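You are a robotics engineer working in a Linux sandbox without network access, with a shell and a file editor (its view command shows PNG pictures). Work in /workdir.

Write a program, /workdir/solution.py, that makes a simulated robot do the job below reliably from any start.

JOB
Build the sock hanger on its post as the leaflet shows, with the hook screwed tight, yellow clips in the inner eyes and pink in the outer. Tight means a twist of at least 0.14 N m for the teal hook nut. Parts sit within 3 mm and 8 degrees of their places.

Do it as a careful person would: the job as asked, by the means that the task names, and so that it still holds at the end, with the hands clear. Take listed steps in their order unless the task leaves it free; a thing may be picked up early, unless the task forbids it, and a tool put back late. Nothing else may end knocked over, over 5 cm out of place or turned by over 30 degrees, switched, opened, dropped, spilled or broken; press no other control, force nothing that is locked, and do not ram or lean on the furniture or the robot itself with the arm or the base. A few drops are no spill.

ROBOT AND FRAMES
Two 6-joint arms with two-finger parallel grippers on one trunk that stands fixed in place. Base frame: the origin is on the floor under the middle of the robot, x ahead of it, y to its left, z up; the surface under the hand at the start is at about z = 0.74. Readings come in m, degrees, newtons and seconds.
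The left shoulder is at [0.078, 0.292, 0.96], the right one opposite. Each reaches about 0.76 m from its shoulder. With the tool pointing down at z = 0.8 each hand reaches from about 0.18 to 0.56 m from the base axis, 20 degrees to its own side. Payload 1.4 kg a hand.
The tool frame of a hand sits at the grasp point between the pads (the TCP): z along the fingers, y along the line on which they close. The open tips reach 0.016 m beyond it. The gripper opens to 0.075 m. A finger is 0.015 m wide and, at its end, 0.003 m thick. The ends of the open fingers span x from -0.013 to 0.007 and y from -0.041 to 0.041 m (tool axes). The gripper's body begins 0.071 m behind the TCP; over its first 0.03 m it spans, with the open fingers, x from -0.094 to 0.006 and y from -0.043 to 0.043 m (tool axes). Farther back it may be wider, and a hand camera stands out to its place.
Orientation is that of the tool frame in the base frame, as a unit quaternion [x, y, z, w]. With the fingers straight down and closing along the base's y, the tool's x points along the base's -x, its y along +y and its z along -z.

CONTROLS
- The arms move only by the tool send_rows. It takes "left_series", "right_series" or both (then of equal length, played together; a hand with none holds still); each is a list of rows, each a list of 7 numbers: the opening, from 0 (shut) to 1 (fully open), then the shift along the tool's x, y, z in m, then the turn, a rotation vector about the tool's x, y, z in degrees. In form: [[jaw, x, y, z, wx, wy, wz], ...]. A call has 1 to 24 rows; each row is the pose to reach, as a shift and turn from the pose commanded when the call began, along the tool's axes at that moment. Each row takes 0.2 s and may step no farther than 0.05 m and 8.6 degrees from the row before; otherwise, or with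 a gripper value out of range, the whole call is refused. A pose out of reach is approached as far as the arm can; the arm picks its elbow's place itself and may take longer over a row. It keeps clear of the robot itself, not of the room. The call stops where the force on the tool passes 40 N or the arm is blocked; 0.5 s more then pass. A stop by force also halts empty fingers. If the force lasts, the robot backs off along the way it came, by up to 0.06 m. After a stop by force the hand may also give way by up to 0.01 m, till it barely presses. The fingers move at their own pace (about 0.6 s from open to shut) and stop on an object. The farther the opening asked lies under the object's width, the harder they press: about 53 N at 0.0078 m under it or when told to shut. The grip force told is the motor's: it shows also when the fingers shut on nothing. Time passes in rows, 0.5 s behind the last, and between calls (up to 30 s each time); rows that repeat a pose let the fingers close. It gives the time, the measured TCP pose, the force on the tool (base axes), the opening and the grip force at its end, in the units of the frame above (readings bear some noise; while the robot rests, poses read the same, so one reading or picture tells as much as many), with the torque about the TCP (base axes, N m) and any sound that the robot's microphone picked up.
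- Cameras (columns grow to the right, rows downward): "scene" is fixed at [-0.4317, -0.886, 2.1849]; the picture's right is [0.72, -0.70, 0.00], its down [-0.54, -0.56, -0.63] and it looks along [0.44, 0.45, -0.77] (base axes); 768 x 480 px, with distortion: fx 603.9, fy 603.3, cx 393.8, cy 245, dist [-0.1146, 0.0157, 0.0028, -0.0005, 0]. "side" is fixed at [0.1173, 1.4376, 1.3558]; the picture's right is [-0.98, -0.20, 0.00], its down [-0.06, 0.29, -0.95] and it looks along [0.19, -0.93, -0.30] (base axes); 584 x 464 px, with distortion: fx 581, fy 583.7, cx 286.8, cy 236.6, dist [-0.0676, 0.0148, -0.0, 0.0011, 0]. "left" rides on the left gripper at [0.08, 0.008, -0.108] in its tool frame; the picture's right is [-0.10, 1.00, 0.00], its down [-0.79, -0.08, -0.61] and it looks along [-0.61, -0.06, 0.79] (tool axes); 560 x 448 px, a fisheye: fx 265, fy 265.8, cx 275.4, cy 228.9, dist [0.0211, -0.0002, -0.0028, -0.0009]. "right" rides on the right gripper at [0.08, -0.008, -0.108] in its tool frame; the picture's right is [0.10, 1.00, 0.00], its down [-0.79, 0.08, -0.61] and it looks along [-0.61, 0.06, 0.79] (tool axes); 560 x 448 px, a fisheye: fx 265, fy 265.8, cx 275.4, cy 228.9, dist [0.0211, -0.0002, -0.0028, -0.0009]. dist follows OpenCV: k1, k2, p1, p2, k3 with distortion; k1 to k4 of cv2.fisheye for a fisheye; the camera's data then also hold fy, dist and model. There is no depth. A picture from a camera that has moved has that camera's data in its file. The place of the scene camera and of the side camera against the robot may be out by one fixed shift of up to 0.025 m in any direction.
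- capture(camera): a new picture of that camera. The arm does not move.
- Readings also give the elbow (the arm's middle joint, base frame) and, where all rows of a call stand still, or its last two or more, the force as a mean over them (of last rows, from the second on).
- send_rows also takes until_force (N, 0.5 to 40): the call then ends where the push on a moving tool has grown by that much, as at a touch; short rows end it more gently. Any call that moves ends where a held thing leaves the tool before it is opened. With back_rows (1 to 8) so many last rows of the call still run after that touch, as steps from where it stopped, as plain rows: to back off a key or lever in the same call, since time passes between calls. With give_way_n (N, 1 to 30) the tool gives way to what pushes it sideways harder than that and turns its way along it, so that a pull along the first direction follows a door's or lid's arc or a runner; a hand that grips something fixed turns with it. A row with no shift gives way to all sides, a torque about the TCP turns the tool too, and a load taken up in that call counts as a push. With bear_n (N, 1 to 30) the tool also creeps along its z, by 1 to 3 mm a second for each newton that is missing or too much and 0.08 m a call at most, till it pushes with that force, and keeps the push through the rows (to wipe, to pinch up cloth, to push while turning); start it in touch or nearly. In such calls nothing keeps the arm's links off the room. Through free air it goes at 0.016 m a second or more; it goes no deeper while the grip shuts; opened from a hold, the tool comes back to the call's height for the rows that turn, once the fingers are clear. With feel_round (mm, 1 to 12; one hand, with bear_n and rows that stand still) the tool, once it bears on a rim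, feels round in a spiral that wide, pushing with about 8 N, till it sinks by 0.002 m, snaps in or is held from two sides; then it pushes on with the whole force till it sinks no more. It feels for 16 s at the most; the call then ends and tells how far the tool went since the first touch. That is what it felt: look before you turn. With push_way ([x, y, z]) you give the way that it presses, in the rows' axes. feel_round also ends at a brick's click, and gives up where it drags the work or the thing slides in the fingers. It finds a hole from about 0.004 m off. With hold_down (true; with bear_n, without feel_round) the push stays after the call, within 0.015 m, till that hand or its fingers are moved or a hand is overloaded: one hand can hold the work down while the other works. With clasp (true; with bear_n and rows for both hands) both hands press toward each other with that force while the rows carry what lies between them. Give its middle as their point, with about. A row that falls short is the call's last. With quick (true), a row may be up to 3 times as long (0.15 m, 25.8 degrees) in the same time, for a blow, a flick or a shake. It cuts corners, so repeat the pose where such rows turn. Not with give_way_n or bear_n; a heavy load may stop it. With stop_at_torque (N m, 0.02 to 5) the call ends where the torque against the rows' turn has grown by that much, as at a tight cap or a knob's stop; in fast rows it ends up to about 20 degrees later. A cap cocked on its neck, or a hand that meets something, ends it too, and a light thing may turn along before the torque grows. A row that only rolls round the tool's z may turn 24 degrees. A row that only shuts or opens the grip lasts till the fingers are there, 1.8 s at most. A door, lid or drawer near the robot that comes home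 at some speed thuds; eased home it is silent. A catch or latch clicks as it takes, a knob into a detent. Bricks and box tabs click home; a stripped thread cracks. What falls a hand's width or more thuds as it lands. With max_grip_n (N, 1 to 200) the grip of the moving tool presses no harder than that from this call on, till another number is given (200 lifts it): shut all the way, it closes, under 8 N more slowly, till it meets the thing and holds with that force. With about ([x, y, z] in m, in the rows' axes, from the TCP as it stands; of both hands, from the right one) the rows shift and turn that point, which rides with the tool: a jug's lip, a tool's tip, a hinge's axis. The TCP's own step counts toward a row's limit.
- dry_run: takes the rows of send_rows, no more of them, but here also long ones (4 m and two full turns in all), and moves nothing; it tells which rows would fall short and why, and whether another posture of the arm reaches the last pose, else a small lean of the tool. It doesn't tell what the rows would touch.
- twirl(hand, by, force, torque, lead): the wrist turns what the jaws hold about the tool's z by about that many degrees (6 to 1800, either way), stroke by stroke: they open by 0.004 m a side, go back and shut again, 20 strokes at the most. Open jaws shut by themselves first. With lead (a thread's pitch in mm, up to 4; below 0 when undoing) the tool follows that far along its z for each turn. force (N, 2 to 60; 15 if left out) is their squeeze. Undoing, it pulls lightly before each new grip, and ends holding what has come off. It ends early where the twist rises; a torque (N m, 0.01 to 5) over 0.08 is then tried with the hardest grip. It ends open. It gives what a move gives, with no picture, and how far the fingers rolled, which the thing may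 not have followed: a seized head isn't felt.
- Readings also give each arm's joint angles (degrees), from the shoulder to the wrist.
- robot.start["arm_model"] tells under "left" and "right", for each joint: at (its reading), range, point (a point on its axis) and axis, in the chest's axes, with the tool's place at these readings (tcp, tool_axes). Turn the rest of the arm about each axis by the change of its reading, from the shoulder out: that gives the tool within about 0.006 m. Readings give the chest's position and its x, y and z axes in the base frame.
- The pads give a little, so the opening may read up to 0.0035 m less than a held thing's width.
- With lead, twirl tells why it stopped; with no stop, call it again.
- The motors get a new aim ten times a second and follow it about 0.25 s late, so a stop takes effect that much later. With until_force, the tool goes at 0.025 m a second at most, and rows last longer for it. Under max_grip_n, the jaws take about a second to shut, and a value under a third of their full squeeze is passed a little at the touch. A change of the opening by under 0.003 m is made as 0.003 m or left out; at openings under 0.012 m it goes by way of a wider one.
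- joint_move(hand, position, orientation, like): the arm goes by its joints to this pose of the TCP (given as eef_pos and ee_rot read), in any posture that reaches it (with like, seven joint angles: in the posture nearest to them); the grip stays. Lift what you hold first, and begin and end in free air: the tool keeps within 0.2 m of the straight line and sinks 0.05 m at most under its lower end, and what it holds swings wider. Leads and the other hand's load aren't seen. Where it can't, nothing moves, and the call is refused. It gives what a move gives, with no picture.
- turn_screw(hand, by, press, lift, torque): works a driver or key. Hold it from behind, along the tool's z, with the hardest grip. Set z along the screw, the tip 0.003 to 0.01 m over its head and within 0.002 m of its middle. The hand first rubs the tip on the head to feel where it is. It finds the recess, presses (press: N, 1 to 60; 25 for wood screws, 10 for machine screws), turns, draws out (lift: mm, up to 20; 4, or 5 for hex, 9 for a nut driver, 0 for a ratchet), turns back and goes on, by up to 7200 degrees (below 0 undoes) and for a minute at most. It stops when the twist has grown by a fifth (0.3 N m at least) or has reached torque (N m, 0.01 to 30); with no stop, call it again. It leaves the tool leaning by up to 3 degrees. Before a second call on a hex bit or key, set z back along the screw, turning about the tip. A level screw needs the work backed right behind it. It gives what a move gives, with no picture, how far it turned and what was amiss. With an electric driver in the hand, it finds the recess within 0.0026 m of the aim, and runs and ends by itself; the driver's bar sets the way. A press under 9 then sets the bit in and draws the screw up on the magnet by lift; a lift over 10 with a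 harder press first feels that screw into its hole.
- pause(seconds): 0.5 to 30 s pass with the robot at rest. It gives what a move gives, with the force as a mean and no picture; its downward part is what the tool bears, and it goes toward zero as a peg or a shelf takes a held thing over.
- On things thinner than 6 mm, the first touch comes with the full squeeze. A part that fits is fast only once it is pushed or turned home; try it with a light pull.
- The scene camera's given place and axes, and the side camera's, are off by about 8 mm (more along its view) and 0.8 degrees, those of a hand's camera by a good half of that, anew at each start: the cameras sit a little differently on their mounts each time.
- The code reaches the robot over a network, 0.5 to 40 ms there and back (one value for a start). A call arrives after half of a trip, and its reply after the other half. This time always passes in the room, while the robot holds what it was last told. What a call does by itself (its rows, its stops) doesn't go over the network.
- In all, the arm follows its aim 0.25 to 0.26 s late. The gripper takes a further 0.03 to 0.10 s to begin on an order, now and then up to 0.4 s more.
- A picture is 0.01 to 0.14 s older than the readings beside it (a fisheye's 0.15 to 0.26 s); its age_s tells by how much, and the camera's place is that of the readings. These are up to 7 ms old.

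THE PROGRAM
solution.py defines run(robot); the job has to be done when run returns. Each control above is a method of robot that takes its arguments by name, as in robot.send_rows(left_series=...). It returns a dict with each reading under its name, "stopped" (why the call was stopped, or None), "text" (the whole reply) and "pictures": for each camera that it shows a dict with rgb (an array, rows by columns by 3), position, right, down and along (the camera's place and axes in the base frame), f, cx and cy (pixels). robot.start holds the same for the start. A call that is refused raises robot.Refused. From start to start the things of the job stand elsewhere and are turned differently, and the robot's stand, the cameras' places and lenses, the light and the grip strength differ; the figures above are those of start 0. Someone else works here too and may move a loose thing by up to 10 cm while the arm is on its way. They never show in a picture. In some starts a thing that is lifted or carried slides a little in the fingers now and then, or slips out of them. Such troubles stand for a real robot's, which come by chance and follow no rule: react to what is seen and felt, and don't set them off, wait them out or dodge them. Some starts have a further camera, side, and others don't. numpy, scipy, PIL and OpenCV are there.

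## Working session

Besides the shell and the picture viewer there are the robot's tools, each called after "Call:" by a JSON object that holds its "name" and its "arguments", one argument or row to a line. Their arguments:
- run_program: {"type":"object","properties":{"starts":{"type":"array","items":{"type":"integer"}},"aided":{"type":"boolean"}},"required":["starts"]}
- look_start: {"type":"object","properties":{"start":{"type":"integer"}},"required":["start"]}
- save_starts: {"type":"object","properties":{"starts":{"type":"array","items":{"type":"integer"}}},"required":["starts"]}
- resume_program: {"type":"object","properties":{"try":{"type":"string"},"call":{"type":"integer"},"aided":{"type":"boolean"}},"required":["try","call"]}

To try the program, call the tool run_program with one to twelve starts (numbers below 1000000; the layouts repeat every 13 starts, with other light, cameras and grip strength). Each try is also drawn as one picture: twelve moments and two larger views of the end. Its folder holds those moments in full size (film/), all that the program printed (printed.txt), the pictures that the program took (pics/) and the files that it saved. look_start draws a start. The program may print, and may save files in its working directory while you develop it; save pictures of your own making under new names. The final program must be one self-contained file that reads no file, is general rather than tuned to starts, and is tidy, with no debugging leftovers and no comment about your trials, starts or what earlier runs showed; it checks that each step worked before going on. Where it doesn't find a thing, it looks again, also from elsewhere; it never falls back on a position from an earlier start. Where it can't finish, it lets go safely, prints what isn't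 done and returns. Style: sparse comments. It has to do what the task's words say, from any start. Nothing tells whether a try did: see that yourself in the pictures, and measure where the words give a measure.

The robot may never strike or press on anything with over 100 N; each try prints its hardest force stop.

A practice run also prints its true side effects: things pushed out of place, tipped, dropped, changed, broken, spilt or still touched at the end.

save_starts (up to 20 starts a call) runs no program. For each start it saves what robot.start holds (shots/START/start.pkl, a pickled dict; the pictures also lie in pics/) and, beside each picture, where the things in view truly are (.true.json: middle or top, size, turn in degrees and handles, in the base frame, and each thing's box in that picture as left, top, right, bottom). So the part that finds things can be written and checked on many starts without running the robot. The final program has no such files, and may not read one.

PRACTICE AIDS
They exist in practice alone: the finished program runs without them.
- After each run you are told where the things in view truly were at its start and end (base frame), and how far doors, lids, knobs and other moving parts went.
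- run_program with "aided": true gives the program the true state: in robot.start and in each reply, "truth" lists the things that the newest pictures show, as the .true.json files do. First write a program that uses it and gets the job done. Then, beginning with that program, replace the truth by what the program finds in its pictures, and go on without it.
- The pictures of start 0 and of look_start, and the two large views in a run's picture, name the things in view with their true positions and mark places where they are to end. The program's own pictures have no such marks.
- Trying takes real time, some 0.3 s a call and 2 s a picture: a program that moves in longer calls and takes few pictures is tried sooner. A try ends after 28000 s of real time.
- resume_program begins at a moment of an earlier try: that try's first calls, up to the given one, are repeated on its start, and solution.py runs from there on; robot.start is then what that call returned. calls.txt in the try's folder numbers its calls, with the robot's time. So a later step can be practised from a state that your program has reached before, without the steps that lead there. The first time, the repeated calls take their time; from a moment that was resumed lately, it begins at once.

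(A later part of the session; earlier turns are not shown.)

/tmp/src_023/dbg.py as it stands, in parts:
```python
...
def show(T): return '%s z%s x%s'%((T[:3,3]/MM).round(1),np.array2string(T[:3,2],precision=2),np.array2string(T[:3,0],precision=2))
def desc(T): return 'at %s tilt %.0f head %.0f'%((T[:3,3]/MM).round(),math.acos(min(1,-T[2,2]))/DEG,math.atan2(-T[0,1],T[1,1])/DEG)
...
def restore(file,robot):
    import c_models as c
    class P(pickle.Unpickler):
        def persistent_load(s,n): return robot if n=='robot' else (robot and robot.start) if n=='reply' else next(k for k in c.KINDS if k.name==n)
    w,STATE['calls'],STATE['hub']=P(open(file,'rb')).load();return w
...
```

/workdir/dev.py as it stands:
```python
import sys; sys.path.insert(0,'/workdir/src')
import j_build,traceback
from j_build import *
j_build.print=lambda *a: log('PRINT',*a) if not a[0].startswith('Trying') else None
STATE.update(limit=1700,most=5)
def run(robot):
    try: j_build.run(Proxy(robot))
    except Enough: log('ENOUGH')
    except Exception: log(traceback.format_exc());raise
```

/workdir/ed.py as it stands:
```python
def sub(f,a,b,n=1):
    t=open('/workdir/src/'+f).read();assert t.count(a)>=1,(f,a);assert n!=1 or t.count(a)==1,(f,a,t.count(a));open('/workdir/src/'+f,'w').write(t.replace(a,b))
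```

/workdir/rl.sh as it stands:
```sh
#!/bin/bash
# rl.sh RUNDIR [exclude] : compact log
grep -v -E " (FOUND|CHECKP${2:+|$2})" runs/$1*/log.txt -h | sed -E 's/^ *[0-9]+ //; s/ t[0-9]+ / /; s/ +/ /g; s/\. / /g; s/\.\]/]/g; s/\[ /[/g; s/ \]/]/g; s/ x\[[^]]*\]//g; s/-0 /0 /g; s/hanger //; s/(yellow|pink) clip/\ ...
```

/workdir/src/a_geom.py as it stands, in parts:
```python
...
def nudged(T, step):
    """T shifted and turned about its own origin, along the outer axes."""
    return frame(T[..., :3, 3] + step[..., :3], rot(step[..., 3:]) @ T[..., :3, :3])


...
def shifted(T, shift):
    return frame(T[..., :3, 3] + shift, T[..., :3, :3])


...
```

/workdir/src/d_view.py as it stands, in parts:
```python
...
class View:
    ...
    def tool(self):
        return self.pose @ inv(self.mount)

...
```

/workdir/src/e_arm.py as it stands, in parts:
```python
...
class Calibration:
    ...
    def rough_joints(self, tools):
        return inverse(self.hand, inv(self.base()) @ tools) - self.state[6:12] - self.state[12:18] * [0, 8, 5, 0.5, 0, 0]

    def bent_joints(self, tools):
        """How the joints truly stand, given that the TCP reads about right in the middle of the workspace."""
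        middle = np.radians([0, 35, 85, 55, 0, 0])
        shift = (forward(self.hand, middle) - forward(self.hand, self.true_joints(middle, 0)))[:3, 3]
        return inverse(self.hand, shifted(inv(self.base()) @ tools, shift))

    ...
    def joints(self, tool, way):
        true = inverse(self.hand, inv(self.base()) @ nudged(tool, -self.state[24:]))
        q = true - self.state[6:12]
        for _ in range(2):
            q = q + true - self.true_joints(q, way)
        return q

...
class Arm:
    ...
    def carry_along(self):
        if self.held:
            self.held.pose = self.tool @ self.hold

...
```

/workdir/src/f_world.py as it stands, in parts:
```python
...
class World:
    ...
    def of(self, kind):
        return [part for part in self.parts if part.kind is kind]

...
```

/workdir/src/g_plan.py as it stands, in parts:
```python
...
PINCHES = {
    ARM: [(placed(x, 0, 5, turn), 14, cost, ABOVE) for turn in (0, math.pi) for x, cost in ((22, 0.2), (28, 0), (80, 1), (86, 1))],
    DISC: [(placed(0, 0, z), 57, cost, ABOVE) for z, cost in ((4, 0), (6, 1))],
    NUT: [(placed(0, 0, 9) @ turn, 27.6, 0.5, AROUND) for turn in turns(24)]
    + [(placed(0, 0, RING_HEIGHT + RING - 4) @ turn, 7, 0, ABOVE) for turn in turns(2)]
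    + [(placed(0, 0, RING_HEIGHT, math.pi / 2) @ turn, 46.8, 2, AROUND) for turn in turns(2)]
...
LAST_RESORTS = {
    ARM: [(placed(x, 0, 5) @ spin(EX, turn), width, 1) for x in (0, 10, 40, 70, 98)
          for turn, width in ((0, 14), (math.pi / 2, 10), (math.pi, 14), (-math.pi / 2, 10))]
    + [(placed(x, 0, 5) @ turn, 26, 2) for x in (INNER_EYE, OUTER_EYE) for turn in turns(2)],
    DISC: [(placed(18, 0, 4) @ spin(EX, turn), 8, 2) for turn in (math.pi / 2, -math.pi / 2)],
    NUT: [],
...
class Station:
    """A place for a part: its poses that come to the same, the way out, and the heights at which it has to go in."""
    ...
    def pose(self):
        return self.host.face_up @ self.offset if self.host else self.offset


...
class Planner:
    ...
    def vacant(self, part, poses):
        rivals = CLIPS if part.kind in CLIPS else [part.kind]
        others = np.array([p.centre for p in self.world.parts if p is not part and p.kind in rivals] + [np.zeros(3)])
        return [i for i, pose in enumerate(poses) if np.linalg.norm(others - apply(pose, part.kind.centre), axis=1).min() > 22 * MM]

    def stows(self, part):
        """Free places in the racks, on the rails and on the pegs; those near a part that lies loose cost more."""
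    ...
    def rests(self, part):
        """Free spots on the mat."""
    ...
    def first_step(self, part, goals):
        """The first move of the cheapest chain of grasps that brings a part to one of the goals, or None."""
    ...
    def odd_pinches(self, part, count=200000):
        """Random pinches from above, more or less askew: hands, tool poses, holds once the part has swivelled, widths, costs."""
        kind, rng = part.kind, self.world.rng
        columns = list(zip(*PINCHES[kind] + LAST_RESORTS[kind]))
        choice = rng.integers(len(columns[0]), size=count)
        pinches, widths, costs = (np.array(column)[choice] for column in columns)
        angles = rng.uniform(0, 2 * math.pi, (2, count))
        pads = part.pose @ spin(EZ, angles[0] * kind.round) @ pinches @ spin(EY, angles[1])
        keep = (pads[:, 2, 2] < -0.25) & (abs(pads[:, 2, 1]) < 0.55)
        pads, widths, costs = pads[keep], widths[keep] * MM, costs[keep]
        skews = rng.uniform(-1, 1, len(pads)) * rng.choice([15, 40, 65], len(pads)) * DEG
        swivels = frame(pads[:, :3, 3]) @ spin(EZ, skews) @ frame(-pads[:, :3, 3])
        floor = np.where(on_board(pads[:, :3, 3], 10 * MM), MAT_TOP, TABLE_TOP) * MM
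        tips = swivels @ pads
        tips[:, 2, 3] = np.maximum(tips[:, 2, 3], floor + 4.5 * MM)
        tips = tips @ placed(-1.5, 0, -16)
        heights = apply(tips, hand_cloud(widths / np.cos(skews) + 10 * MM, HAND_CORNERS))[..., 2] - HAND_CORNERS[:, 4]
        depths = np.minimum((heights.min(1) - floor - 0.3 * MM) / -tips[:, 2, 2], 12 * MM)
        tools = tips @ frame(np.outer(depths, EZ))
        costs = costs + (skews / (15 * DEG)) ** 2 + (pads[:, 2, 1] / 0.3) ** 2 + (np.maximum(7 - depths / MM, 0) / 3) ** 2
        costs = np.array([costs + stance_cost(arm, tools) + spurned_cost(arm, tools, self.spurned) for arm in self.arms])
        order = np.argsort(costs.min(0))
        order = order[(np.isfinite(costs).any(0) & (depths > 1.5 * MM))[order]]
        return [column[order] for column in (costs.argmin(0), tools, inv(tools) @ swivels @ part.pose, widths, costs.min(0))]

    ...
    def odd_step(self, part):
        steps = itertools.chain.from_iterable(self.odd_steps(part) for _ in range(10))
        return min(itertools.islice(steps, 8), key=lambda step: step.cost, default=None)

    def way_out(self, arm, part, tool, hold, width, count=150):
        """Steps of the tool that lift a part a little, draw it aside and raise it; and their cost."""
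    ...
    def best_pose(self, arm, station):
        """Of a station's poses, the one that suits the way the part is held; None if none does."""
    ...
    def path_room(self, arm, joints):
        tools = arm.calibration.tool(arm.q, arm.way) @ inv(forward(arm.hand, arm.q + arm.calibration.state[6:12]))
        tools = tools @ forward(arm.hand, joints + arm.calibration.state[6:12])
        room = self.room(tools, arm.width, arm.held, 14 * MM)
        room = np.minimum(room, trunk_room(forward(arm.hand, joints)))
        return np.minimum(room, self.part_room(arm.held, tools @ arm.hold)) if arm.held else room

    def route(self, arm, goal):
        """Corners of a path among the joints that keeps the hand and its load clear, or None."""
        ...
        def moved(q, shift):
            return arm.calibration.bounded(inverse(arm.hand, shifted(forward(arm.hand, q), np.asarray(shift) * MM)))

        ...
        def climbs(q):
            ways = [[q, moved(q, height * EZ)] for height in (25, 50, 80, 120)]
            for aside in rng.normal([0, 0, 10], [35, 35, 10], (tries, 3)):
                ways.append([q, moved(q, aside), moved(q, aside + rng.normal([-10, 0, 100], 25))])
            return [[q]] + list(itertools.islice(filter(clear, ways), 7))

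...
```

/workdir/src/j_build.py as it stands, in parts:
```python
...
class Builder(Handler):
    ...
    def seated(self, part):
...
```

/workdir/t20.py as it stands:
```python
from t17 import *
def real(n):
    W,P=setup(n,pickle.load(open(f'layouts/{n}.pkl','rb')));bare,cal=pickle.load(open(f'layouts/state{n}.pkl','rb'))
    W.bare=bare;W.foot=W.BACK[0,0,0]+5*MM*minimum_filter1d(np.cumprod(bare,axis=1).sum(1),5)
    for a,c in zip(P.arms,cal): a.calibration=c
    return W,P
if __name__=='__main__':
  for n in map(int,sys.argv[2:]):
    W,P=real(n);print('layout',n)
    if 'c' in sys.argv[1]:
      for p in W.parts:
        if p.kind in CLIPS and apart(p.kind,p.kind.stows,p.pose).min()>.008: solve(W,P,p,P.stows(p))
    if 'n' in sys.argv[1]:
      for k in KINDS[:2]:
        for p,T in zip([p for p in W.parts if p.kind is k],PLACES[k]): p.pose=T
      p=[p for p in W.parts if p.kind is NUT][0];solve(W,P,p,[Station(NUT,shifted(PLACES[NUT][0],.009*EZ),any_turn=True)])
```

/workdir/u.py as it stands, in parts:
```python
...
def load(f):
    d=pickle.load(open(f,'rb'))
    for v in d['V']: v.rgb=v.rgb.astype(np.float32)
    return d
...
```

```bash
cd /workdir; ls layouts runs; python3 - <<'E'
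from t20 import *
W,P=real(1)
for p in W.parts: print(p.kind.name,show(p.pose))
for a in P.arms: print(a.calibration.shoulder[:3,3],a.calibration.state[:12]/np.r_[U,[DEG]*6])
E
ls shots/1/ shots/1/pics; python3 -c "
import json;d=json.load(open('/workdir/shots/1/pics/000_scene.true.json'));
for t in (d if isinstance(d,list) else d.get('things',d)): print(t)" | cut -c1-220
```

```text
layouts:
1.pkl
11.pkl
2.pkl
3.pkl
4.pkl
5.pkl
6.pkl
8.pkl
9.pkl
state1.pkl
state11.pkl
state2.pkl
state3.pkl
state4.pkl
state5.pkl
state6.pkl
state8.pkl
state9.pkl

runs:
002_start2
004_start0
005_start10
005_start2
005_start7
006_start1
006_start12
006_start4
006_start5
006_start6
006_start9
007_start10
007_start7
008_start10
008_start7
009_start1
009_start2
009_start3
009_start4
010_start1
010_start2
010_start3
010_start4
011_start1
011_start11
011_start2
011_start3
011_start4
011_start5
011_start6
011_start8
011_start9
012_start0
013_start0
014_start0
015_start0
016_start0
017_start0
018_start0
019_start0
020_start0
021_start0
022_start0
022_start10
022_start3
022_start7
023_start3
023_start4
023_start7
023_start9
024_start3
025_start3
3.405393123626709 {'hanger arm': 305, 'clamp disc': 104, 'hook nut': 2832, 'yellow clip': 802, 'pink clip': 802} 640 30
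hanger arm [-134.8  370.2  759. ] z[ 0. -0.  1.] x[ 1.  0. -0.]
hanger arm [-134.8  313.2  759.1] z[ 0. -0.  1.] x[ 1. -0. -0.]
hanger arm [-134.9  256.4  759.4] z[ 0.   -0.01  1.  ] x[ 1. -0. -0.]
hanger arm [-134.7  199.4  758.9] z[-0.   -0.02  1.  ] x[1. 0. 0.]
clamp disc [ 65.1 235.3 756.6] z[-0. -0.  1.] x[1.   0.03 0.  ]
hook nut [-119.   410.7  763.1] z[-0.46  0.85 -0.25] x[ 0.88  0.47 -0.05]
yellow clip [-110.9 -167.3  815.4] z[0.   0.03 1.  ] x[-0.52 -0.85  0.03]
yellow clip [ -95.  -312.8  815.9] z[0.01 0.01 1.  ] x[-0.11  0.99 -0.01]
yellow clip [  14.9 -259.   815.9] z[-0.  0.  1.] x[ 0.31  0.95 -0.  ]
yellow clip [  21.3 -360.6  759. ] z[-0.87  0.46  0.15] x[ 0.01 -0.29  0.96]
pink clip [ -95.  -258.9  815.8] z[0.02 0.02 1.  ] x[-0.27  0.96 -0.01]
pink clip [ -94.7 -367.9  815.7] z[0.01 0.04 1.  ] x[ 0.23  0.97 -0.04]
pink clip [  15.1 -313.2  815.6] z[-0.  0.  1.] x[-0.36  0.93 -0.  ]
pink clip [  15.  -204.7  815.9] z[0.01 0.01 1.  ] x[ 0.15  0.99 -0.01]
[-0.45  0.57  0.96] [-12.39 -10.71   2.67   0.6    0.33   2.05  -0.09  -0.99  -1.69   0.17   1.11  -1.74]
[-0.42 -0.1   0.96] [-50.3   65.33  -8.19   0.39  -0.9   -0.38   0.11  -0.15  -2.69  -0.2    1.84   2.12]
shots/1/:
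pics
start.pkl

shots/1/pics:
000_left.json
000_left.png
000_left.true.json
000_right.json
000_right.png
000_right.true.json
000_scene.json
000_scene.png
000_scene.true.json
000_side.json
000_side.png
000_side.true.json
{'name': 'teal hanger arm', 'centre': [0.45, 0.11, 0.764], 'size': [0.135, 0.026, 0.01], 'yaw': 0.0, 'tilt': 0, 'foot_top_z': [0.759, 0.769], 'box': [311, 297, 344, 316]}
{'name': 'yellow sock clip', 'centre': [0.414, -0.428, 0.794], 'size': [0.022, 0.022, 0.074], 'yaw': 141.0, 'tilt': 1, 'foot_top_z': [0.756, 0.831], 'box': [422, 224, 428, 241]}
{'name': 'pink sock clip', 'centre': [0.43, -0.519, 0.794], 'size': [0.022, 0.022, 0.074], 'yaw': -90.0, 'tilt': 0, 'foot_top_z': [0.757, 0.831], 'box': [431, 212, 437, 229]}
{'name': 'teal hanger arm', 'centre': [0.45, 0.053, 0.764], 'size': [0.135, 0.026, 0.01], 'yaw': 0.0, 'tilt': 0, 'foot_top_z': [0.759, 0.769], 'box': [322, 289, 355, 307]}
{'name': 'yellow sock clip', 'centre': [0.43, -0.573, 0.794], 'size': [0.022, 0.022, 0.074], 'yaw': -90.0, 'tilt': 0, 'foot_top_z': [0.757, 0.831], 'box': [438, 207, 444, 224]}
{'name': 'pink sock clip', 'centre': [0.43, -0.627, 0.794], 'size': [0.022, 0.022, 0.074], 'yaw': -90.0, 'tilt': 0, 'foot_top_z': [0.757, 0.831], 'box': [446, 201, 451, 218]}
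{'name': 'teal hanger arm', 'centre': [0.45, -0.004, 0.764], 'size': [0.135, 0.026, 0.01], 'yaw': 0.0, 'tilt': 0, 'foot_top_z': [0.759, 0.769], 'box': [333, 281, 365, 299]}
{'name': 'yellow sock clip', 'centre': [0.54, -0.519, 0.794], 'size': [0.022, 0.022, 0.074], 'yaw': -90.0, 'tilt': 0, 'foot_top_z': [0.757, 0.831], 'box': [409, 204, 414, 221]}
{'name': 'pink sock clip', 'centre': [0.54, -0.465, 0.794], 'size': [0.022, 0.022, 0.074], 'yaw': -90.0, 'tilt': 0, 'foot_top_z': [0.757, 0.831], 'box': [401, 209, 406, 226]}
{'name': 'teal hanger arm', 'centre': [0.45, -0.061, 0.764], 'size': [0.135, 0.026, 0.01], 'yaw': 0.0, 'tilt': 0, 'foot_top_z': [0.759, 0.769], 'box': [343, 273, 373, 291]}
{'name': 'yellow sock clip', 'centre': [0.566, -0.63, 0.757], 'size': [0.022, 0.022, 0.074], 'yaw': -117.0, 'tilt': 83, 'foot_top_z': [0.742, 0.772], 'box': [420, 206, 427, 213]}
{'name': 'pink sock clip', 'centre': [0.54, -0.573, 0.794], 'size': [0.022, 0.022, 0.074], 'yaw': -90.0, 'tilt': 0, 'foot_top_z': [0.757, 0.831], 'box': [416, 199, 421, 216]}
{'name': 'white clamp disc', 'centre': [0.59, -0.025, 0.761], 'size': [0.054, 0.057, 0.008], 'yaw': -90.0, 'tilt': 0, 'foot_top_z': [0.757, 0.765], 'box': [314, 267, 330, 279]}
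{'name': 'teal hook nut', 'centre': [0.388, 0.184, 0.753], 'size': [0.049, 0.028, 0.081], 'yaw': -152.0, 'tilt': 105, 'foot_top_z': [0.728, 0.778], 'box': [319, 316, 333, 339]}
{'name': 'hanger hub', 'centre': [0.525, -0.26, 0.82], 'size': [0.058, 0.058, 0.054], 'yaw': -90.0, 'tilt': 0, 'foot_top_z': [0.793, 0.847]}
{'name': 'brown work board', 'centre': [0.505, -0.26, 0.778], 'size': [0.82, 0.3, 0.077], 'yaw': -90.0, 'tilt': 0, 'foot_top_z': [0.74, 0.817], 'box': [276, 193, 468, 330]}
```

```bash
cd /workdir; cat > t50.py <<'E'
from t49 import *
W,P=real(1)
p=[p for p in W.parts if p.kind in CLIPS and p.pose[2,3]<.78][0]
def test(tag):
    t=time.time();s=P.first_step(p,P.stows(p)) or P.odd_step(p)
    print(tag,'%.0fs'%(time.time()-t),s and (desc(s.tool),s.target,'%.1f'%s.cost,s.width,s.opening,(s.way_out[1]/U).round(),s.tool[:3,1].round(2),gap(s.tool@s.hold,p.pose)/U),flush=True)
W.parts=[q for q in W.parts if q is p or q.kind not in CLIPS]
test('bare')
for dx in (15,30,45):
    W,P=real(1);p=[p for p in W.parts if p.kind in CLIPS and p.pose[2,3]<.78][0]
    for a in P.arms: a.calibration.state[0]+=dx*MM
    test('board nearer %d'%dx)
E
OMP_NUM_THREADS=1 timeout 500 python3 t50.py
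```

```text
3.2336928844451904 {'hanger arm': 305, 'clamp disc': 104, 'hook nut': 2832, 'yellow clip': 802, 'pink clip': 802} 640 30
bare 8s None
board nearer 15 7s None
board nearer 30 7s None
board nearer 45 9s None
```

```bash
cd /workdir; python3 - <<'E'
from t20 import *
import shutil
for n,R in ((7,'023_start7'),(0,'022_start0'),(10,'022_start10')):
    cps=sorted(glob.glob('runs/%s/cp/*.pkl'%R),key=lambda s:int(s.split('/')[-1][:-4]));w=restore(cps[0],None)
    pickle.dump([(p.kind.name,p.pose) for p in w.world.parts],open(f'layouts/{n}.pkl','wb'));pickle.dump((w.world.bare,[a.calibration for a in w.arms]),open(f'layouts/state{n}.pkl','wb'));print(n,len(w.world.parts))
E
OMP_NUM_THREADS=1 timeout 500 python3 t49.py 0 7 8 9 10 11 0
```

```text
3.462122678756714 {'hanger arm': 305, 'clamp disc': 104, 'hook nut': 2832, 'yellow clip': 802, 'pink clip': 802} 640 30
7 14
0 14
10 13
3.488368272781372 {'hanger arm': 305, 'clamp disc': 104, 'hook nut': 2832, 'yellow clip': 802, 'pink clip': 802} 640 30
L7 15 14s Ar20>20. Ar20>20. Ar0>0. Al1>0_ Ar0>0. Dr20>20. Nl30>70. screw r p20 sl16/18 Yr0>0. Yr0>0. Yr0>0. Yr30>30. Pr0>0. Pr0>0. Pr10>10. Pr20>20.
L8 20 40s Pr18>17! Pr33>50. Yr31>29! Yr29>60. Ar20>20. Ar20>20. Ar20>20_ Ar0>0. Al0>0_ Ar10>10. Dr30>30. Nl22>90. screw r p20 sl12/12 Yr0>0. Yr1>0. Yr20>20. Yr30>30. Pr0>0. Pr10>10. Pr30>30. Pr29>30.
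L9 19 27s Pr32>50. Yr14>5! Yr26>70. Ar20>20. Ar20>20. Al0>0_ Ar0>0. Al0>0_ Ar10>10. Dr40>40. Nl26>80. screw r p20 sl11/17 Yr0>0. Yr0>0. Yr2>0. Yr21>20. Pr0>0. Pr0>0. Pr21>20. Pr30>30.
L10 14 14s Yr6>20. Ar20>20. Ar20>20. Ar10>10. Ar10>10. Dr20>20. Nr40>50. screw r p20 sl18/19 Yr1>0. Yr0>0. Yr0>0. Yr10>10. Pr1>0. Pr1>0. Pr1>0. FAIL survey ['1 pink clip(s) not in place']Traceback (most recent call last):
  File "/workdir/t49.py", line 31, in <module>
    b.tidy();b.install(ARM);b.install(DISC);b.install(NUT);st=b.screw_stance(W.of(NUT)[0]);tools=hook_grip(W.of(NUT)[0],st[1]+np.linspace(-STROKE,STROKE,9),st[2])
                                            ~~~~~~~~~^^^^^
  File "/workdir/src/j_build.py", line 100, in install
    elif not self.advance([part for part in parts if goals(part)], goals):
             ~~~~~~~~~~~~^^^^^^^^^^^^^^^^^^^^^^^^^^^^^^^^^^^^^^^^^^^^^^^^
  File "/workdir/src/j_build.py", line 74, in advance
    steps = [(part, step) for part in parts for step in [plan(part)] if step]
                                                         ~~~~^^^^^^
  File "/workdir/src/g_plan.py", line 333, in odd_step
    return min(itertools.islice(steps, 8), key=lambda step: step.cost, default=None)
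  File "/workdir/src/g_plan.py", line 310, in odd_steps
    hands, tools, holds, widths, costs = self.odd_pinches(part)
                                         ~~~~~~~~~~~~~~~~^^^^^^
  File "/workdir/src/g_plan.py", line 288, in odd_pinches
    pinches, widths, costs = (np.array(column)[choice] for column in columns)
    ^^^^^^^^^^^^^^^^^^^^^^
  File "/workdir/src/g_plan.py", line 288, in <genexpr>
    pinches, widths, costs = (np.array(column)[choice] for column in columns)
                              ~~~~~~~~^^^^^^^^
ValueError: setting an array element with a sequence. The requested array has an inhomogeneous shape after 1 dimensions. The detected shape was (44,) + inhomogeneous part.
```

```bash
cd /workdir; python3 - <<'E'
from ed import sub
sub('g_plan.py','columns = list(zip(*PINCHES[kind] + LAST_RESORTS[kind]))','columns = list(zip(*PINCHES[kind] + LAST_RESORTS[kind]))[:3]')
import json,glob
for s in (1,1002,2,15,28,41,100,9):
    d=json.load(open(f'shots/{s}/pics/000_scene.true.json'));d=d if isinstance(d,list) else d['things']
    print(s,[(t['name'].split()[-1],t['centre'],t['yaw'],t['tilt']) for t in d if (t['tilt']>5 or 'hub' in t['name'])])
E
cat > t50.py <<'E'
from t49 import *
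W,P=real(11)
for k in KINDS[:2]:
    for p,T in zip(W.of(k),PLACES[k]): p.pose=T
p=W.of(NUT)[0];print(show(p.pose),[a.calibration.shoulder[:3,3] for a in P.arms],W.foot[-8:])
def test(tag):
    t=time.time();s=P.first_step(p,[Station(NUT,PLACES[NUT][0],any_turn=True,entries=ENTRIES[NUT])]) or P.odd_step(p)
    print(tag,'%.0fs'%(time.time()-t),s and (s.arm.hand,desc(s.tool),s.target,'%.1f'%s.cost,s.width,s.opening,s.tool[:3,1].round(2),s.arm.calibration.rough_joints(s.tool)/DEG,s.arm.calibration.bent_joints(s.tool)/DEG),flush=True)
test('')
E
OMP_NUM_THREADS=1 timeout 500 python3 t50.py
```

```text
1 [('clip', [0.566, -0.63, 0.757], -117.0, 83), ('nut', [0.388, 0.184, 0.753], -152.0, 105), ('hub', [0.525, -0.26, 0.82], -90.0, 0)]
1002 [('clip', [0.566, -0.63, 0.757], -117.0, 83), ('nut', [0.388, 0.184, 0.753], -152.0, 105), ('hub', [0.525, -0.26, 0.82], -90.0, 0)]
2 [('clip', [0.438, -0.308, 0.757], 117.0, 84), ('clip', [0.407, -0.511, 0.757], 28.0, 83), ('clip', [0.584, -0.417, 0.757], -55.0, 83), ('clip', [0.514, -0.576, 0.757], 134.0, 83), ('nut', [0.628, 0.137, 0.762], -60.0, 92), ('hub', [0.525, -0.21, 0.82], -90.0, 0)]
15 [('clip', [0.438, -0.308, 0.757], 117.0, 84), ('clip', [0.407, -0.511, 0.757], 28.0, 83), ('clip', [0.584, -0.417, 0.757], -55.0, 83), ('clip', [0.514, -0.576, 0.757], 134.0, 83), ('nut', [0.628, 0.137, 0.762], -60.0, 92), ('hub', [0.525, -0.21, 0.82], -90.0, 0)]
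28 [('clip', [0.438, -0.308, 0.757], 117.0, 84), ('clip', [0.407, -0.511, 0.757], 28.0, 83), ('clip', [0.584, -0.417, 0.757], -55.0, 83), ('clip', [0.514, -0.576, 0.757], 134.0, 83), ('nut', [0.628, 0.137, 0.762], -60.0, 92), ('hub', [0.525, -0.21, 0.82], -90.0, 0)]
41 [('clip', [0.438, -0.308, 0.757], 117.0, 84), ('clip', [0.407, -0.511, 0.757], 28.0, 83), ('clip', [0.584, -0.417, 0.757], -55.0, 83), ('clip', [0.514, -0.576, 0.757], 134.0, 83), ('nut', [0.628, 0.137, 0.762], -60.0, 92), ('hub', [0.525, -0.21, 0.82], -90.0, 0)]
100 [('clip', [0.355, -0.422, 0.757], -127.0, 83), ('clip', [0.454, -0.409, 0.757], 50.0, 83), ('nut', [0.52, 0.222, 0.759], 121.0, 100), ('hub', [0.475, -0.16, 0.82], -90.0, 0)]
9 [('clip', [0.355, -0.422, 0.757], -127.0, 83), ('clip', [0.454, -0.409, 0.757], 50.0, 83), ('nut', [0.52, 0.222, 0.759], 121.0, 100), ('hub', [0.475, -0.16, 0.82], -90.0, 0)]
3.551607608795166 {'hanger arm': 305, 'clamp disc': 104, 'hook nut': 2832, 'yellow clip': 802, 'pink clip': 802} 640 30
[156.1 407.4 755. ] z[-0.25 -0.97 -0.07] x[ 0.9  -0.2  -0.38] [array([-0.4 ,  0.47,  0.96]), array([-0.42, -0.1 ,  0.96])] [0.3  0.3  0.3  0.3  0.27 0.27 0.27 0.27]
 7s ('left', 'at [150. 397. 763.] tilt 23 head -106', None, '3.8', np.float64(0.027600000000000003), np.float64(0.033558743631120276), array([ 0.89, -0.26,  0.39]), array([-11.07,  64.57,  61.2 ,  35.81,  -2.08,  96.55]), array([-12.07,  59.06,  72.4 ,  24.81,  -4.33,  93.66]))
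```

```bash
cd /workdir; ./rl.sh 023_start7 "look|TRUTH|twist" | sed -n '/^c714/,$p' | head -60
```

```text
c714 cf pink 1.00 50 abs 0.00 [-0.5 0.7 2.4 -1 1.1 -0]
c714 STEP pink [15.1 -313.3 816.7] z[0 0 1] right at [16 -311 834] tilt 0 head 76 c20.2 [-95 -205 817] z[0 0 1]
c717 cf pink 1.00 32 abs 0.00 [0.6 -0.1 0.3 0 -0.2 0]
c719 cf pink 1.00 34 abs 0.00 [0 -0.3 0.7 -0.2 -0.2 -0]
c721 grip 20.4 of 21.2 miss [-0.1 0.9 0.6]
c723 cf pink 0.65 37 abs 0.00 [0.3 1 -0.4 1 -0.8 0]
c723 cf pink 0.68 36 abs 0.01 [0.1 0.9 -0.2 1.4 -0.2 0]
c726 cf pink 0.70 42 abs 0.00 [-0.6 -0.8 -0.3 -1.1 0.4 -0]
c726 cf pink 0.74 42 abs 0.00 [-0.7 -1 -0.6 -1 0.4 -0]
c728 cf pink 0.68 36 abs 0.01 [-0.5 -0.7 -0.2 -1.2 0.5 0]
c728 cf pink 0.70 37 abs 0.01 [-0.6 -0.9 -0.4 -1.2 0.5 0]
c728 line 60 [-0.8 -0.4 -1] [0 0.4]
c730 cf pink 0.74 29 abs 0.01 [-0.5 -0.7 0 -2.6 0.8 0]
c730 cf pink 0.94 31 abs 0.00 [-0.6 -0.5 1.5 -11.7 4.2 0.3]
c730 SLID [-0.7 -0.3 -1.5 -2.2 -12.3 -0.2]
c730 line 46 [-4.6 -6.6 -0.1] [-10 4]
c731 MISHAP the pink did not go in
c739 cf pink 0.00 0 abs 0.26 [3.3 -3.9 1.2 1.7 -0.7 2.1]
c745 cf pink 0.38 61 abs 0.11 [-4.1 0.6 -14.8 -0.6 -2.2 -3.7]
c753 STEP pink [-38.1 -129.7 759.5] z[-0.8 -0.58 0.11] right at [-43 -133 770] tilt 3 head 36 c15.6 [-80.4 194.3 759.2] z[-0.5 0.8
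c756 cf pink 1.00 72 abs 0.00 [-0.1 0 -0.1 0 0 -0.2]
c758 cf pink 1.00 63 abs 0.00 [0 0.1 -0.1 0 0.1 0.1]
c760 grip 20.6 of 21.2 miss [-0.2 0.8 -0.4]
c762 cf pink 0.80 55 abs 0.00 [0.8 0.6 0.7 -0.1 0.1 -0.3]
c762 MISHAP no clear way for the hand
c763 ENOUGH
```

```bash
cd /workdir; cat > t51.py <<'E'
from t49 import *
w=restore('runs/023_start7/cp/753.pkl',None);W,P=w.world,w.planner
for p in W.parts: print(p.kind.name,show(p.pose),w.seated(p))
p=[p for p in W.parts if p.kind in CLIPS and p.pose[2,3]<.78][0]
places=w.places(p.kind);goals=[places[i] for i in P.vacant(p,[s.pose for s in places])]
s=P.first_step(p,goals);a=s.arm;print(desc(s.tool),s.cost,show(s.target.pose))
a.held,a.hold,a.width,a.opening=p,s.hold,s.width,s.opening
T=nudged(s.tool,s.way_out[-1]);a.q=a.calibration.joints(T,a.way);a.carry_along()
for st in [s.target]+[r for r in P.rests(p) if np.linalg.norm(r.pose[:2,3]-[-.0804,.1943])<.01 and r.pose[1,2]>.7]:
  pose=P.best_pose(a,st)
  if pose is None: continue
  g=a.calibration.joints(shifted(pose,st.rise)@inv(a.hold),a.way);t=time.time()
  r=P.route(a,g);print(a.q/DEG,g/DEG,P.path_room(a,np.array([a.q,g])),r and np.array(r)/DEG,time.time()-t)
E
OMP_NUM_THREADS=1 timeout 500 python3 t51.py
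```

```text
3.4507980346679688 {'hanger arm': 305, 'clamp disc': 104, 'hook nut': 2832, 'yellow clip': 802, 'pink clip': 802} 640 30
hanger arm [ 13.5 -15.  815.5] z[0.03 0.04 1.  ] x[ 0.72 -0.69  0.  ] True
hanger arm [-13.5  14.8 816.8] z[-0.03 -0.01  1.  ] x[-0.71  0.71 -0.01] True
hanger arm [ 14.5  14.4 816.1] z[ 0. -0.  1.] x[ 0.69  0.72 -0.  ] True
hanger arm [-14.3 -13.3 817.3] z[-0.04  0.02  1.  ] x[-0.69 -0.72 -0.01] True
clamp disc [  0.8  -0.1 826.7] z[0. 0. 1.] x[ 1.  0. -0.] True
hook nut [  0.2  -0.2 835.1] z[-0.  0.  1.] x[ 0.95 -0.3   0.01] True
yellow clip [-52.2 -52.7 827.4] z[-0.01  0.01  1.  ] x[-0.93  0.36 -0.01] True
yellow clip [-53.4  53.4 827.5] z[-0.01 -0.    1.  ] x[ 0.01 -1.   -0.  ] True
yellow clip [ 52.5  54.2 827. ] z[-0. -0.  1.] x[0.86 0.52 0.  ] True
pink clip [-95.3  96.3 827.9] z[-0.01  0.01  1.  ] x[-0.87 -0.5  -0.  ] True
pink clip [-94.9 -95.4 827. ] z[-0.03  0.01  1.  ] x[-0.07 -1.    0.01] True
pink clip [  15.2 -204.8  816.6] z[0. 0. 1.] x[ 0.  1. -0.] False
yellow clip [ 53.3 -52.5 826.8] z[-0.01  0.    1.  ] x[-0.95  0.32 -0.01] True
pink clip [ -38.1 -129.7  759.5] z[-0.8  -0.58  0.11] x[0.08 0.08 0.99] False
at [ -48. -137.  770.] tilt 33 head 36 8.658438401688056 [ 93.8  97.  826. ] z[ 0. -0.  1.] x[ 0.69  0.72 -0.  ]
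[-22.83  23.31 122.78  11.89 -28.12 -54.52] [ 33.72  49.11  70.61  50.08  49.03 -99.97] [0.01 0.01] [[-22.83  10.43 108.74  38.81 -28.12 -54.52]
 [ 33.72  46.49  63.73  59.59  49.03 -99.97]
 [ 33.72  49.11  70.61  50.08  49.03 -99.97]] 0.430894136428833
[-22.83  23.31 122.78  11.89 -28.12 -54.52] [ 45.08  46.34  82.32  61.6   31.2  106.75] [0.01 0.01] None 5.587587118148804
```

```bash
cd /workdir; python3 - <<'E'
from ed import sub
sub('g_plan.py','for height in (25, 50, 80, 120)]','for height in (25, 50, 80, 120, 180)]')
sub('g_plan.py','moved(q, aside + rng.normal([-10, 0, 100], 25))])','moved(q, aside + rng.normal([-10, 0, 130], [25, 25, 40]))])')
sub('g_plan.py','filter(clear, ways), 7)','filter(clear, ways), 8)')
E
OMP_NUM_THREADS=1 timeout 500 python3 t51.py | tail -8
cp dev.py solution.py
(OMP_NUM_THREADS=1 timeout 500 python3 mock.py 7 /workdir/dev.py > /tmp/a.txt 2>&1 & OMP_NUM_THREADS=1 timeout 500 python3 mock.py 3 /workdir/dev.py > /tmp/b.txt 2>&1; wait); tail -5 /tmp/a.txt /tmp/b.txt; ./ml.sh 7 FOUND | cut -c1-120 | tail -20; ./ml.sh 3 FOUND | cut -c1-120 | tail -30
```

```text
yellow clip [ 53.3 -52.5 826.8] z[-0.01  0.    1.  ] x[-0.95  0.32 -0.01] True
pink clip [ -38.1 -129.7  759.5] z[-0.8  -0.58  0.11] x[0.08 0.08 0.99] False
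at [ -48. -137.  770.] tilt 33 head 36 8.658438401688056 [ 93.8  97.  826. ] z[ 0. -0.  1.] x[ 0.69  0.72 -0.  ]
[-22.83  23.31 122.78  11.89 -28.12 -54.52] [ 33.72  49.11  70.61  50.08  49.03 -99.97] [0.01 0.01] [[-22.83   8.46  97.23  52.28 -28.12 -54.52]
 [ 33.72  49.11  70.61  50.08  49.03 -99.97]] 0.40134358406066895
[-22.83  23.31 122.78  11.89 -28.12 -54.52] [ 45.08  46.34  82.32  61.6   31.2  106.75] [0.01 0.01] [[-22.83   8.46  97.23  52.28 -28.12 -54.52]
 [ 45.08  41.3   49.24  82.71  31.2  106.75]
 [ 45.08  46.34  82.32  61.6   31.2  106.75]] 0.8312897682189941
c8 t8 board [np.float64(0.85)] 718
c16 t17 board [np.float64(0.89)] 594
c34 t56 STEP hanger arm [-134.7 370.3 759.1] z[0 0 1.] right at [-108 370 771.] tilt 20 head 0 c6.0 [ 14.2 14.2 817 ] z[
c54 t81 STEP hanger arm [-134.8 255.8 759 ] z[0 0 1.] right at [-108 256 771.] tilt 20 head 0 c6.1 [ 14.2 -14.2 817 ] z[
c74 t101 STEP hanger arm [-134.9 198.8 759 ] z[ 0 0 1.] right at [-53 199 771.] tilt 10 head 0 c7.5 [-14.2 14.2 817 ] z[
c94 t123 STEP hanger arm [-134.8 313.3 759 ] z[0 -0.01 1 ] left at [-104 313 776.] tilt 1 head 0 c16.7 [-75 310.2 749 ] 
c113 t149 STEP hanger arm [-74.9 310 749.4] z[0 0 1.] right at [-75 285 767.] tilt 0 head 90 c7.5 [-14.2 -14.2 817 ] z[0
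c139 t186 STEP clamp disc [ 64.9 234.9 757 ] z[0 0 1.] right at [ 64 234 774.] tilt 20 head 34 c7.6 [ 0 0 827.] z[0 0 1.
c164 t213 STEP hook nut [ 60.3 420.1 765.6] z[-0.55 -0.82 -0.17] left at [ 53 409 770.] tilt 30 head -123 c7.5 [ 0 0 841
c196 t263 screw right 13.392497753751096 20.0
c306 t450 STEP yellow clip [ -95 -313.2 817 ] z[0 0 1.] right at [ -96 -315 838.] tilt 0 head -119 c6.7 [-51.7 53.3 829.
c331 t479 STEP yellow clip [ -95 -204.8 817 ] z[ 0 0 1.] right at [ -93 -205 837.] tilt 0 head -17 c6.7 [-52.6 -52.6 827
c354 t502 STEP yellow clip [ 15.1 -259.1 817 ] z[0 0.01 1 ] right at [ 16 -257 837.] tilt 0 head 79 c7.2 [ 52.2 -52.7 82
c380 t532 STEP yellow clip [ 14.9 -367.2 817 ] z[0 0.01 1 ] right at [ 14 -364 837.] tilt 30 head -75 c7.8 [ 52.9 53 827
c413 t568 STEP pink clip [ -95 -258.8 817 ] z[ 0 0 1.] right at [ -93 -260 837.] tilt 0 head -27 c6.7 [-94.2 95.9 828.9]
c436 t592 STEP pink clip [ -95.1 -367.2 817 ] z[0 0 1.] right at [ -97 -368 837.] tilt 0 head -154 c6.7 [-95 -95 827.] z
c461 t624 STEP pink clip [ 15.1 -204.9 817 ] z[0 0.01 1 ] right at [ 14 -206 838.] tilt 20 head 44 c7.4 [ 94.7 -95.1 827
c483 t644 STEP pink clip [ 15 -313.2 817 ] z[0 0 1.] right at [ 14 -313 838.] tilt 20 head -2 c7.6 [ 95.3 95.5 827.1] z[
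c524 t702 PRINT The sock hanger is built.
c8 t7 board [np.float64(0.81)] 546
c16 t16 board [np.float64(0.89)] 636
c35 t53 STEP yellow clip [ -62.5 -183.2 759.6] z[0.52 0.85 0.1 ] right at [ -56 -174 769.] tilt 14 head 58 c9.9 [ -95 -2
c63 t89 STEP pink clip [ 32.7 -203.9 760 ] z[-0.21 -0.97 0.12] right at [ 40 -163 767.] tilt 8 head 87 c5.1 None
c86 t120 STEP pink clip [ -36.6 -119.8 760.1] z[-1 -0.06 -0.02] right at [ -52 -121 769.] tilt 41 head 3 c8.9 [ 15 -205 
c114 t150 STEP pink clip [ -64.8 -342.1 759.1] z[0.24 0.97 0.09] right at [ -61 -329 770.] tilt 19 head 92 c6.0 None
c127 t165 SLID [-0.5 1.7 0.8 -3.2 -7.4 13.4]
c136 t181 STEP pink clip [-134.9 -20.5 759.8] z[-0.19 -0.98 0.08] right at [-138 -35 769.] tilt 25 head -101 c7.9 [ -95 
c162 t207 STEP hanger arm [-134.7 199.3 759.5] z[ 0 -0.01 1 ] right at [-108 199 771.] tilt 20 head 0 c6.0 [ 14.2 -14.2 
c183 t229 STEP hanger arm [-134.7 256.2 759.4] z[0 0 1.] right at [-108 256 771.] tilt 20 head 0 c6.0 [ 14.2 14.2 817 ] 
c202 t248 STEP hanger arm [-134.7 369.9 759.4] z[0 0 1.] left at [-55 370 771.] tilt 10 head 0 c13.4 [-135 199 759.] z[0
c220 t269 STEP hanger arm [-135 198.9 759.7] z[0 0 1.] right at [-107 199 772.] tilt 10 head 0 c7.0 [-14.2 14.2 817 ] z[
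c242 t300 STEP hanger arm [-134.6 313.1 759.5] z[0.01 0.01 1 ] left at [-108 313 777.] tilt 20 head 0 c17.5 [-94.9 172.2
c262 t328 STEP hanger arm [-94.8 172.1 749.3] z[0 0 1.] right at [-107 150 767.] tilt 0 head 60 c7.6 [-14.2 -14.2 817 ] 
c289 t366 STEP clamp disc [ 64.8 235.2 757 ] z[ 0 0 1.] left at [ 63 242 771.] tilt 50 head -73 c9.6 [ 0 0 827.] z[0 0 1
c316 t408 STEP hook nut [136.1 351.2 765.5] z[-0.81 -0.56 -0.17] left at [126 344 770.] tilt 40 head 35 c15.9 [-113.8 -2
c336 t436 STEP hook nut [-114.2 -26.7 766.8] z[-0.49 0.85 -0.19] right at [-121 -15 771.] tilt 31 head 120 c7.3 [ 0 0 84
c372 t489 screw right 13.392497753751096 20.0
c483 t678 STEP yellow clip [ -95.2 -312.1 817 ] z[0 0.01 1 ] right at [ -95 -314 838.] tilt 0 head -77 c6.7 [-53.4 -52.9
c508 t709 STEP yellow clip [ -95 -205.2 817 ] z[0.01 0 1 ] right at [ -93 -205 837.] tilt 0 head 11 c6.7 [-52.7 52.9 827
c536 t739 STEP yellow clip [ 14.6 -258.4 817 ] z[-0.01 0.02 1 ] right at [ 13 -255 837.] tilt 31 head -71 c7.8 [ 53.1 -5
c561 t770 STEP yellow clip [ 14.4 -366.6 817 ] z[-0.02 0.03 1 ] right at [ 12 -363 837.] tilt 32 head -57 c7.8 [ 53.1 53
c592 t806 STEP pink clip [ -95.2 -367 817 ] z[ 0 0 1.] right at [ -95 -365 838.] tilt 0 head 74 c6.7 [-95.8 -95.4 827.5]
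c617 t836 STEP pink clip [ -95.2 -258.2 817 ] z[0 0.01 1 ] right at [ -95 -260 838.] tilt 0 head -97 c6.7 [-95 95.4 826.
c640 t863 STEP pink clip [ 15 -205 817.] z[0 0.01 1 ] right at [ 14 -202 837.] tilt 31 head -72 c7.8 [ 95.6 -95.3 827.2]
c665 t892 STEP pink clip [ 14.5 -312.5 817 ] z[-0.01 0 1 ] right at [ 10 -312 836.] tilt 41 head -11 c8.2 [ 95.6 95.7 82
c711 t960 PRINT The sock hanger is built.tail: option used in invalid context -- 5
```

Call:
{"name": "run_program", "arguments": {
  "starts": [132,135,136,138],
  "aided": true
}}

```text
start 132: the program ran to its end; ended at 422 s after 187 calls; force stops 0; side effects: hanger yellow clip is still touched; picture: runs/026_start132/film.png
truly, at the start (base frame, m): teal hanger arm middle [0.45, 0.16, 0.764], turned 0.0 degrees; yellow sock clip middle [0.438, -0.308, 0.757], turned 117.0 degrees; pink sock clip middle [0.43, -0.469, 0.794], turned -90.0 degrees; teal hanger arm middle [0.45, 0.103, 0.764], turned 0.0 degrees; yellow sock clip middle [0.407, -0.511, 0.757], turned 28.0 degrees; pink sock clip middle [0.43, -0.577, 0.794], turned -90.0 degrees; teal hanger arm middle [0.45, 0.046, 0.764], turned 0.0 degrees; yellow sock clip middle [0.54, -0.469, 0.794], turned -90.0 degrees; pink sock clip middle [0.584, -0.417, 0.757], turned -55.0 degrees; teal hanger arm middle [0.45, -0.011, 0.764], turned 0.0 degrees; yellow sock clip middle [0.514, -0.576, 0.757], turned 134.0 degrees; pink sock clip middle [0.54, -0.523, 0.794], turned -90.0 degrees; white clamp disc middle [0.59, 0.025, 0.761], turned -90.0 degrees; teal hook nut middle [0.628, 0.137, 0.762], turned -60.0 degrees; hanger hub middle [0.525, -0.21, 0.82], turned -90.0 degrees; brown work board middle [0.505, -0.21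, 0.778], turned -90.0 degrees
truly, at the end (base frame, m): teal hanger arm middle [0.45, 0.16, 0.764], turned 0.0 degrees; yellow sock clip middle [0.431, -0.415, 0.794], turned 18.0 degrees; pink sock clip middle [0.43, -0.469, 0.794], turned -90.0 degrees; teal hanger arm middle [0.45, 0.103, 0.764], turned 0.0 degrees; yellow sock clip middle [0.407, -0.511, 0.757], turned 28.0 degrees; pink sock clip middle [0.43, -0.577, 0.794], turned -90.0 degrees; teal hanger arm middle [0.45, 0.046, 0.764], turned 0.0 degrees; yellow sock clip middle [0.54, -0.469, 0.794], turned -90.0 degrees; pink sock clip middle [0.584, -0.417, 0.757], turned -55.0 degrees; teal hanger arm middle [0.45, -0.011, 0.764], turned 0.0 degrees; yellow sock clip middle [0.512, -0.573, 0.757], turned 134.0 degrees; pink sock clip middle [0.54, -0.523, 0.794], turned -90.0 degrees; white clamp disc middle [0.59, 0.025, 0.761], turned -90.0 degrees; teal hook nut middle [0.628, 0.137, 0.762], turned -60.0 degrees; brown work board middle [0.505, -0.21, 0.778], turned -90.0 degrees; hanger hub middle [0.525, -0.21, 0.82], turned -90.0 degrees

start 135: the program ran to its end; ended at 1177 s after 810 calls; force stops 1, the hardest at 40 N; side effects: none; picture: runs/026_start135/film.png
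truly, at the start (base frame, m): teal hanger arm middle [0.4, 0.06, 0.764], turned 0.0 degrees; yellow sock clip middle [0.354, -0.516, 0.757], turned -120.0 degrees; pink sock clip middle [0.38, -0.569, 0.794], turned -90.0 degrees; teal hanger arm middle [0.4, 0.003, 0.764], turned 0.0 degrees; yellow sock clip middle [0.38, -0.623, 0.794], turned -90.0 degrees; pink sock clip middle [0.38, -0.677, 0.794], turned -90.0 degrees; teal hanger arm middle [0.4, -0.054, 0.764], turned 0.0 degrees; yellow sock clip middle [0.49, -0.569, 0.794], turned -90.0 degrees; pink sock clip middle [0.49, -0.515, 0.794], turned -90.0 degrees; teal hanger arm middle [0.4, -0.111, 0.764], turned 0.0 degrees; yellow sock clip middle [0.49, -0.677, 0.794], turned -90.0 degrees; pink sock clip middle [0.516, -0.617, 0.757], turned -94.0 degrees; white clamp disc middle [0.54, -0.075, 0.761], turned -90.0 degrees; teal hook nut middle [0.586, 0.082, 0.754], turned -89.0 degrees; hanger hub middle [0.475, -0.31, 0.82], turned -90.0 degrees; brown work board middle [0.455, -0.31, 0.778], turned -90.0 degrees
truly, at the end (base frame, m): teal hanger arm middle [0.419, -0.253, 0.822], turned 135.0 degrees; yellow sock clip middle [0.423, -0.256, 0.804], turned 128.0 degrees; pink sock clip middle [0.381, -0.214, 0.804], turned 16.0 degrees; teal hanger arm middle [0.531, -0.254, 0.822], turned 46.0 degrees; yellow sock clip middle [0.421, -0.361, 0.804], turned -54.0 degrees; pink sock clip middle [0.569, -0.407, 0.804], turned -103.0 degrees; teal hanger arm middle [0.531, -0.368, 0.822], turned -46.0 degrees; yellow sock clip middle [0.528, -0.257, 0.804], turned -4.0 degrees; pink sock clip middle [0.378, -0.403, 0.804], turned -17.0 degrees; teal hanger arm middle [0.417, -0.365, 0.822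], turned -136.0 degrees; yellow sock clip middle [0.527, -0.364, 0.804], turned -117.0 degrees; pink sock clip middle [0.57, -0.215, 0.804], turned 139.0 degrees; white clamp disc middle [0.475, -0.31, 0.831], turned -170.0 degrees; teal hook nut middle [0.475, -0.31, 0.875], turned -101.0 degrees; hanger hub middle [0.475, -0.31, 0.82], turned -91.0 degrees; brown work board middle [0.455, -0.31, 0.778], turned -90.0 degrees

start 136: the program ran to its end; ended at 341 s after 151 calls; force stops 1, the hardest at 40 N; side effects: none; picture: runs/026_start136/film.png
truly, at the start (base frame, m): teal hanger arm middle [0.35, 0.11, 0.764], turned 0.0 degrees; yellow sock clip middle [0.33, -0.465, 0.794], turned -90.0 degrees; pink sock clip middle [0.33, -0.519, 0.794], turned -90.0 degrees; teal hanger arm middle [0.35, 0.053, 0.764], turned 0.0 degrees; yellow sock clip middle [0.357, -0.579, 0.757], turned 118.0 degrees; pink sock clip middle [0.309, -0.615, 0.757], turned -106.0 degrees; teal hanger arm middle [0.35, -0.004, 0.764], turned 0.0 degrees; yellow sock clip middle [0.44, -0.519, 0.794], turned -90.0 degrees; pink sock clip middle [0.44, -0.465, 0.794], turned -90.0 degrees; teal hanger arm middle [0.35, -0.061, 0.764], turned 0.0 degrees; yellow sock clip middle [0.44, -0.627, 0.794], turned -90.0 degrees; pink sock clip middle [0.44, -0.573, 0.794], turned -90.0 degrees; white clamp disc middle [0.49, -0.025, 0.761], turned -90.0 degrees; teal hook nut middle [0.461, 0.146, 0.754], turned 42.0 degrees; hanger hub middle [0.425, -0.26, 0.82], turned -90.0 degrees; brown work board middle [0.405, -0.26, 0.778], turned -90.0 degrees
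truly, at the end (base frame, m): teal hanger arm middle [0.35, 0.11, 0.764], turned 0.0 degrees; yellow sock clip middle [0.33, -0.465, 0.794], turned -90.0 degrees; pink sock clip middle [0.33, -0.519, 0.794], turned -90.0 degrees; teal hanger arm middle [0.35, 0.053, 0.764], turned 0.0 degrees; yellow sock clip middle [0.356, -0.578, 0.757], turned 111.0 degrees; pink sock clip middle [0.33, -0.628, 0.794], turned 116.0 degrees; teal hanger arm middle [0.35, -0.004, 0.764], turned 0.0 degrees; yellow sock clip middle [0.44, -0.519, 0.794], turned -90.0 degrees; pink sock clip middle [0.44, -0.465, 0.794], turned -90.0 degrees; teal hanger arm middle [0.355, -0.061, 0.764], turned 0.0 degrees; yellow sock clip middle [0.44, -0.627, 0.794], turned -90.0 degrees; pink sock clip middle [0.441, -0.572, 0.794], turned -92.0 degrees; white clamp disc middle [0.49, -0.025, 0.761], turned -90.0 degrees; teal hook nut middle [0.462, 0.145, 0.754], turned 42.0 degrees; brown work board middle [0.405, -0.26, 0.778], turned -90.0 degrees; hanger hub middle [0.425, -0.26, 0.82], turned -90.0 degrees

start 138: the program ran to its end; ended at 765 s after 492 calls; force stops 0; side effects: hanger hub tipped; hanger hook is still touched; picture: runs/026_start138/film.png
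truly, at the start (base frame, m): teal hanger arm middle [0.45, 0.11, 0.764], turned 0.0 degrees; yellow sock clip middle [0.43, -0.465, 0.794], turned -90.0 degrees; pink sock clip middle [0.455, -0.513, 0.757], turned 151.0 degrees; teal hanger arm middle [0.45, 0.053, 0.764], turned 0.0 degrees; yellow sock clip middle [0.43, -0.573, 0.794], turned -90.0 degrees; pink sock clip middle [0.43, -0.627, 0.794], turned -90.0 degrees; teal hanger arm middle [0.45, -0.004, 0.764], turned 0.0 degrees; yellow sock clip middle [0.576, -0.541, 0.757], turned 55.0 degrees; pink sock clip middle [0.54, -0.465, 0.794], turned -90.0 degrees; teal hanger arm middle [0.45, -0.061, 0.764], turned 0.0 degrees; yellow sock clip middle [0.54, -0.627, 0.794], turned -90.0 degrees; pink sock clip middle [0.54, -0.573, 0.794], turned -90.0 degrees; white clamp disc middle [0.59, -0.025, 0.761], turned -90.0 degrees; teal hook nut middle [0.491, 0.168, 0.751], turned -87.0 degrees; hanger hub middle [0.525, -0.26, 0.82], turned -90.0 degrees; brown work board middle [0.505, -0.26, 0.778], turned -90.0 degrees
truly, at the end (base frame, m): teal hanger arm middle [0.539, -0.349, 0.754], turned -135.0 degrees; yellow sock clip middle [0.43, -0.465, 0.794], turned -90.0 degrees; pink sock clip middle [0.431, -0.52, 0.794], turned 127.0 degrees; teal hanger arm middle [0.467, -0.258, 0.796], turned 178.0 degrees; yellow sock clip middle [0.431, -0.574, 0.794], turned -79.0 degrees; pink sock clip middle [0.43, -0.627, 0.794], turned -90.0 degrees; teal hanger arm middle [0.542, -0.186, 0.754], turned 132.0 degrees; yellow sock clip middle [0.54, -0.519, 0.794], turned 2.0 degrees; pink sock clip middle [0.54, -0.465, 0.794], turned -90.0 degrees; teal hanger arm middle [0.605, -0.264, 0.788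], turned -4.0 degrees; yellow sock clip middle [0.54, -0.627, 0.794], turned -90.0 degrees; pink sock clip middle [0.54, -0.573, 0.794], turned -85.0 degrees; white clamp disc middle [0.549, -0.26, 0.84], turned -83.0 degrees; teal hook nut middle [0.434, -0.262, 0.879], turned -57.0 degrees; hanger hub middle [0.539, -0.26, 0.832], turned -58.0 degrees; brown work board middle [0.505, -0.26, 0.778], turned -90.0 degrees
```

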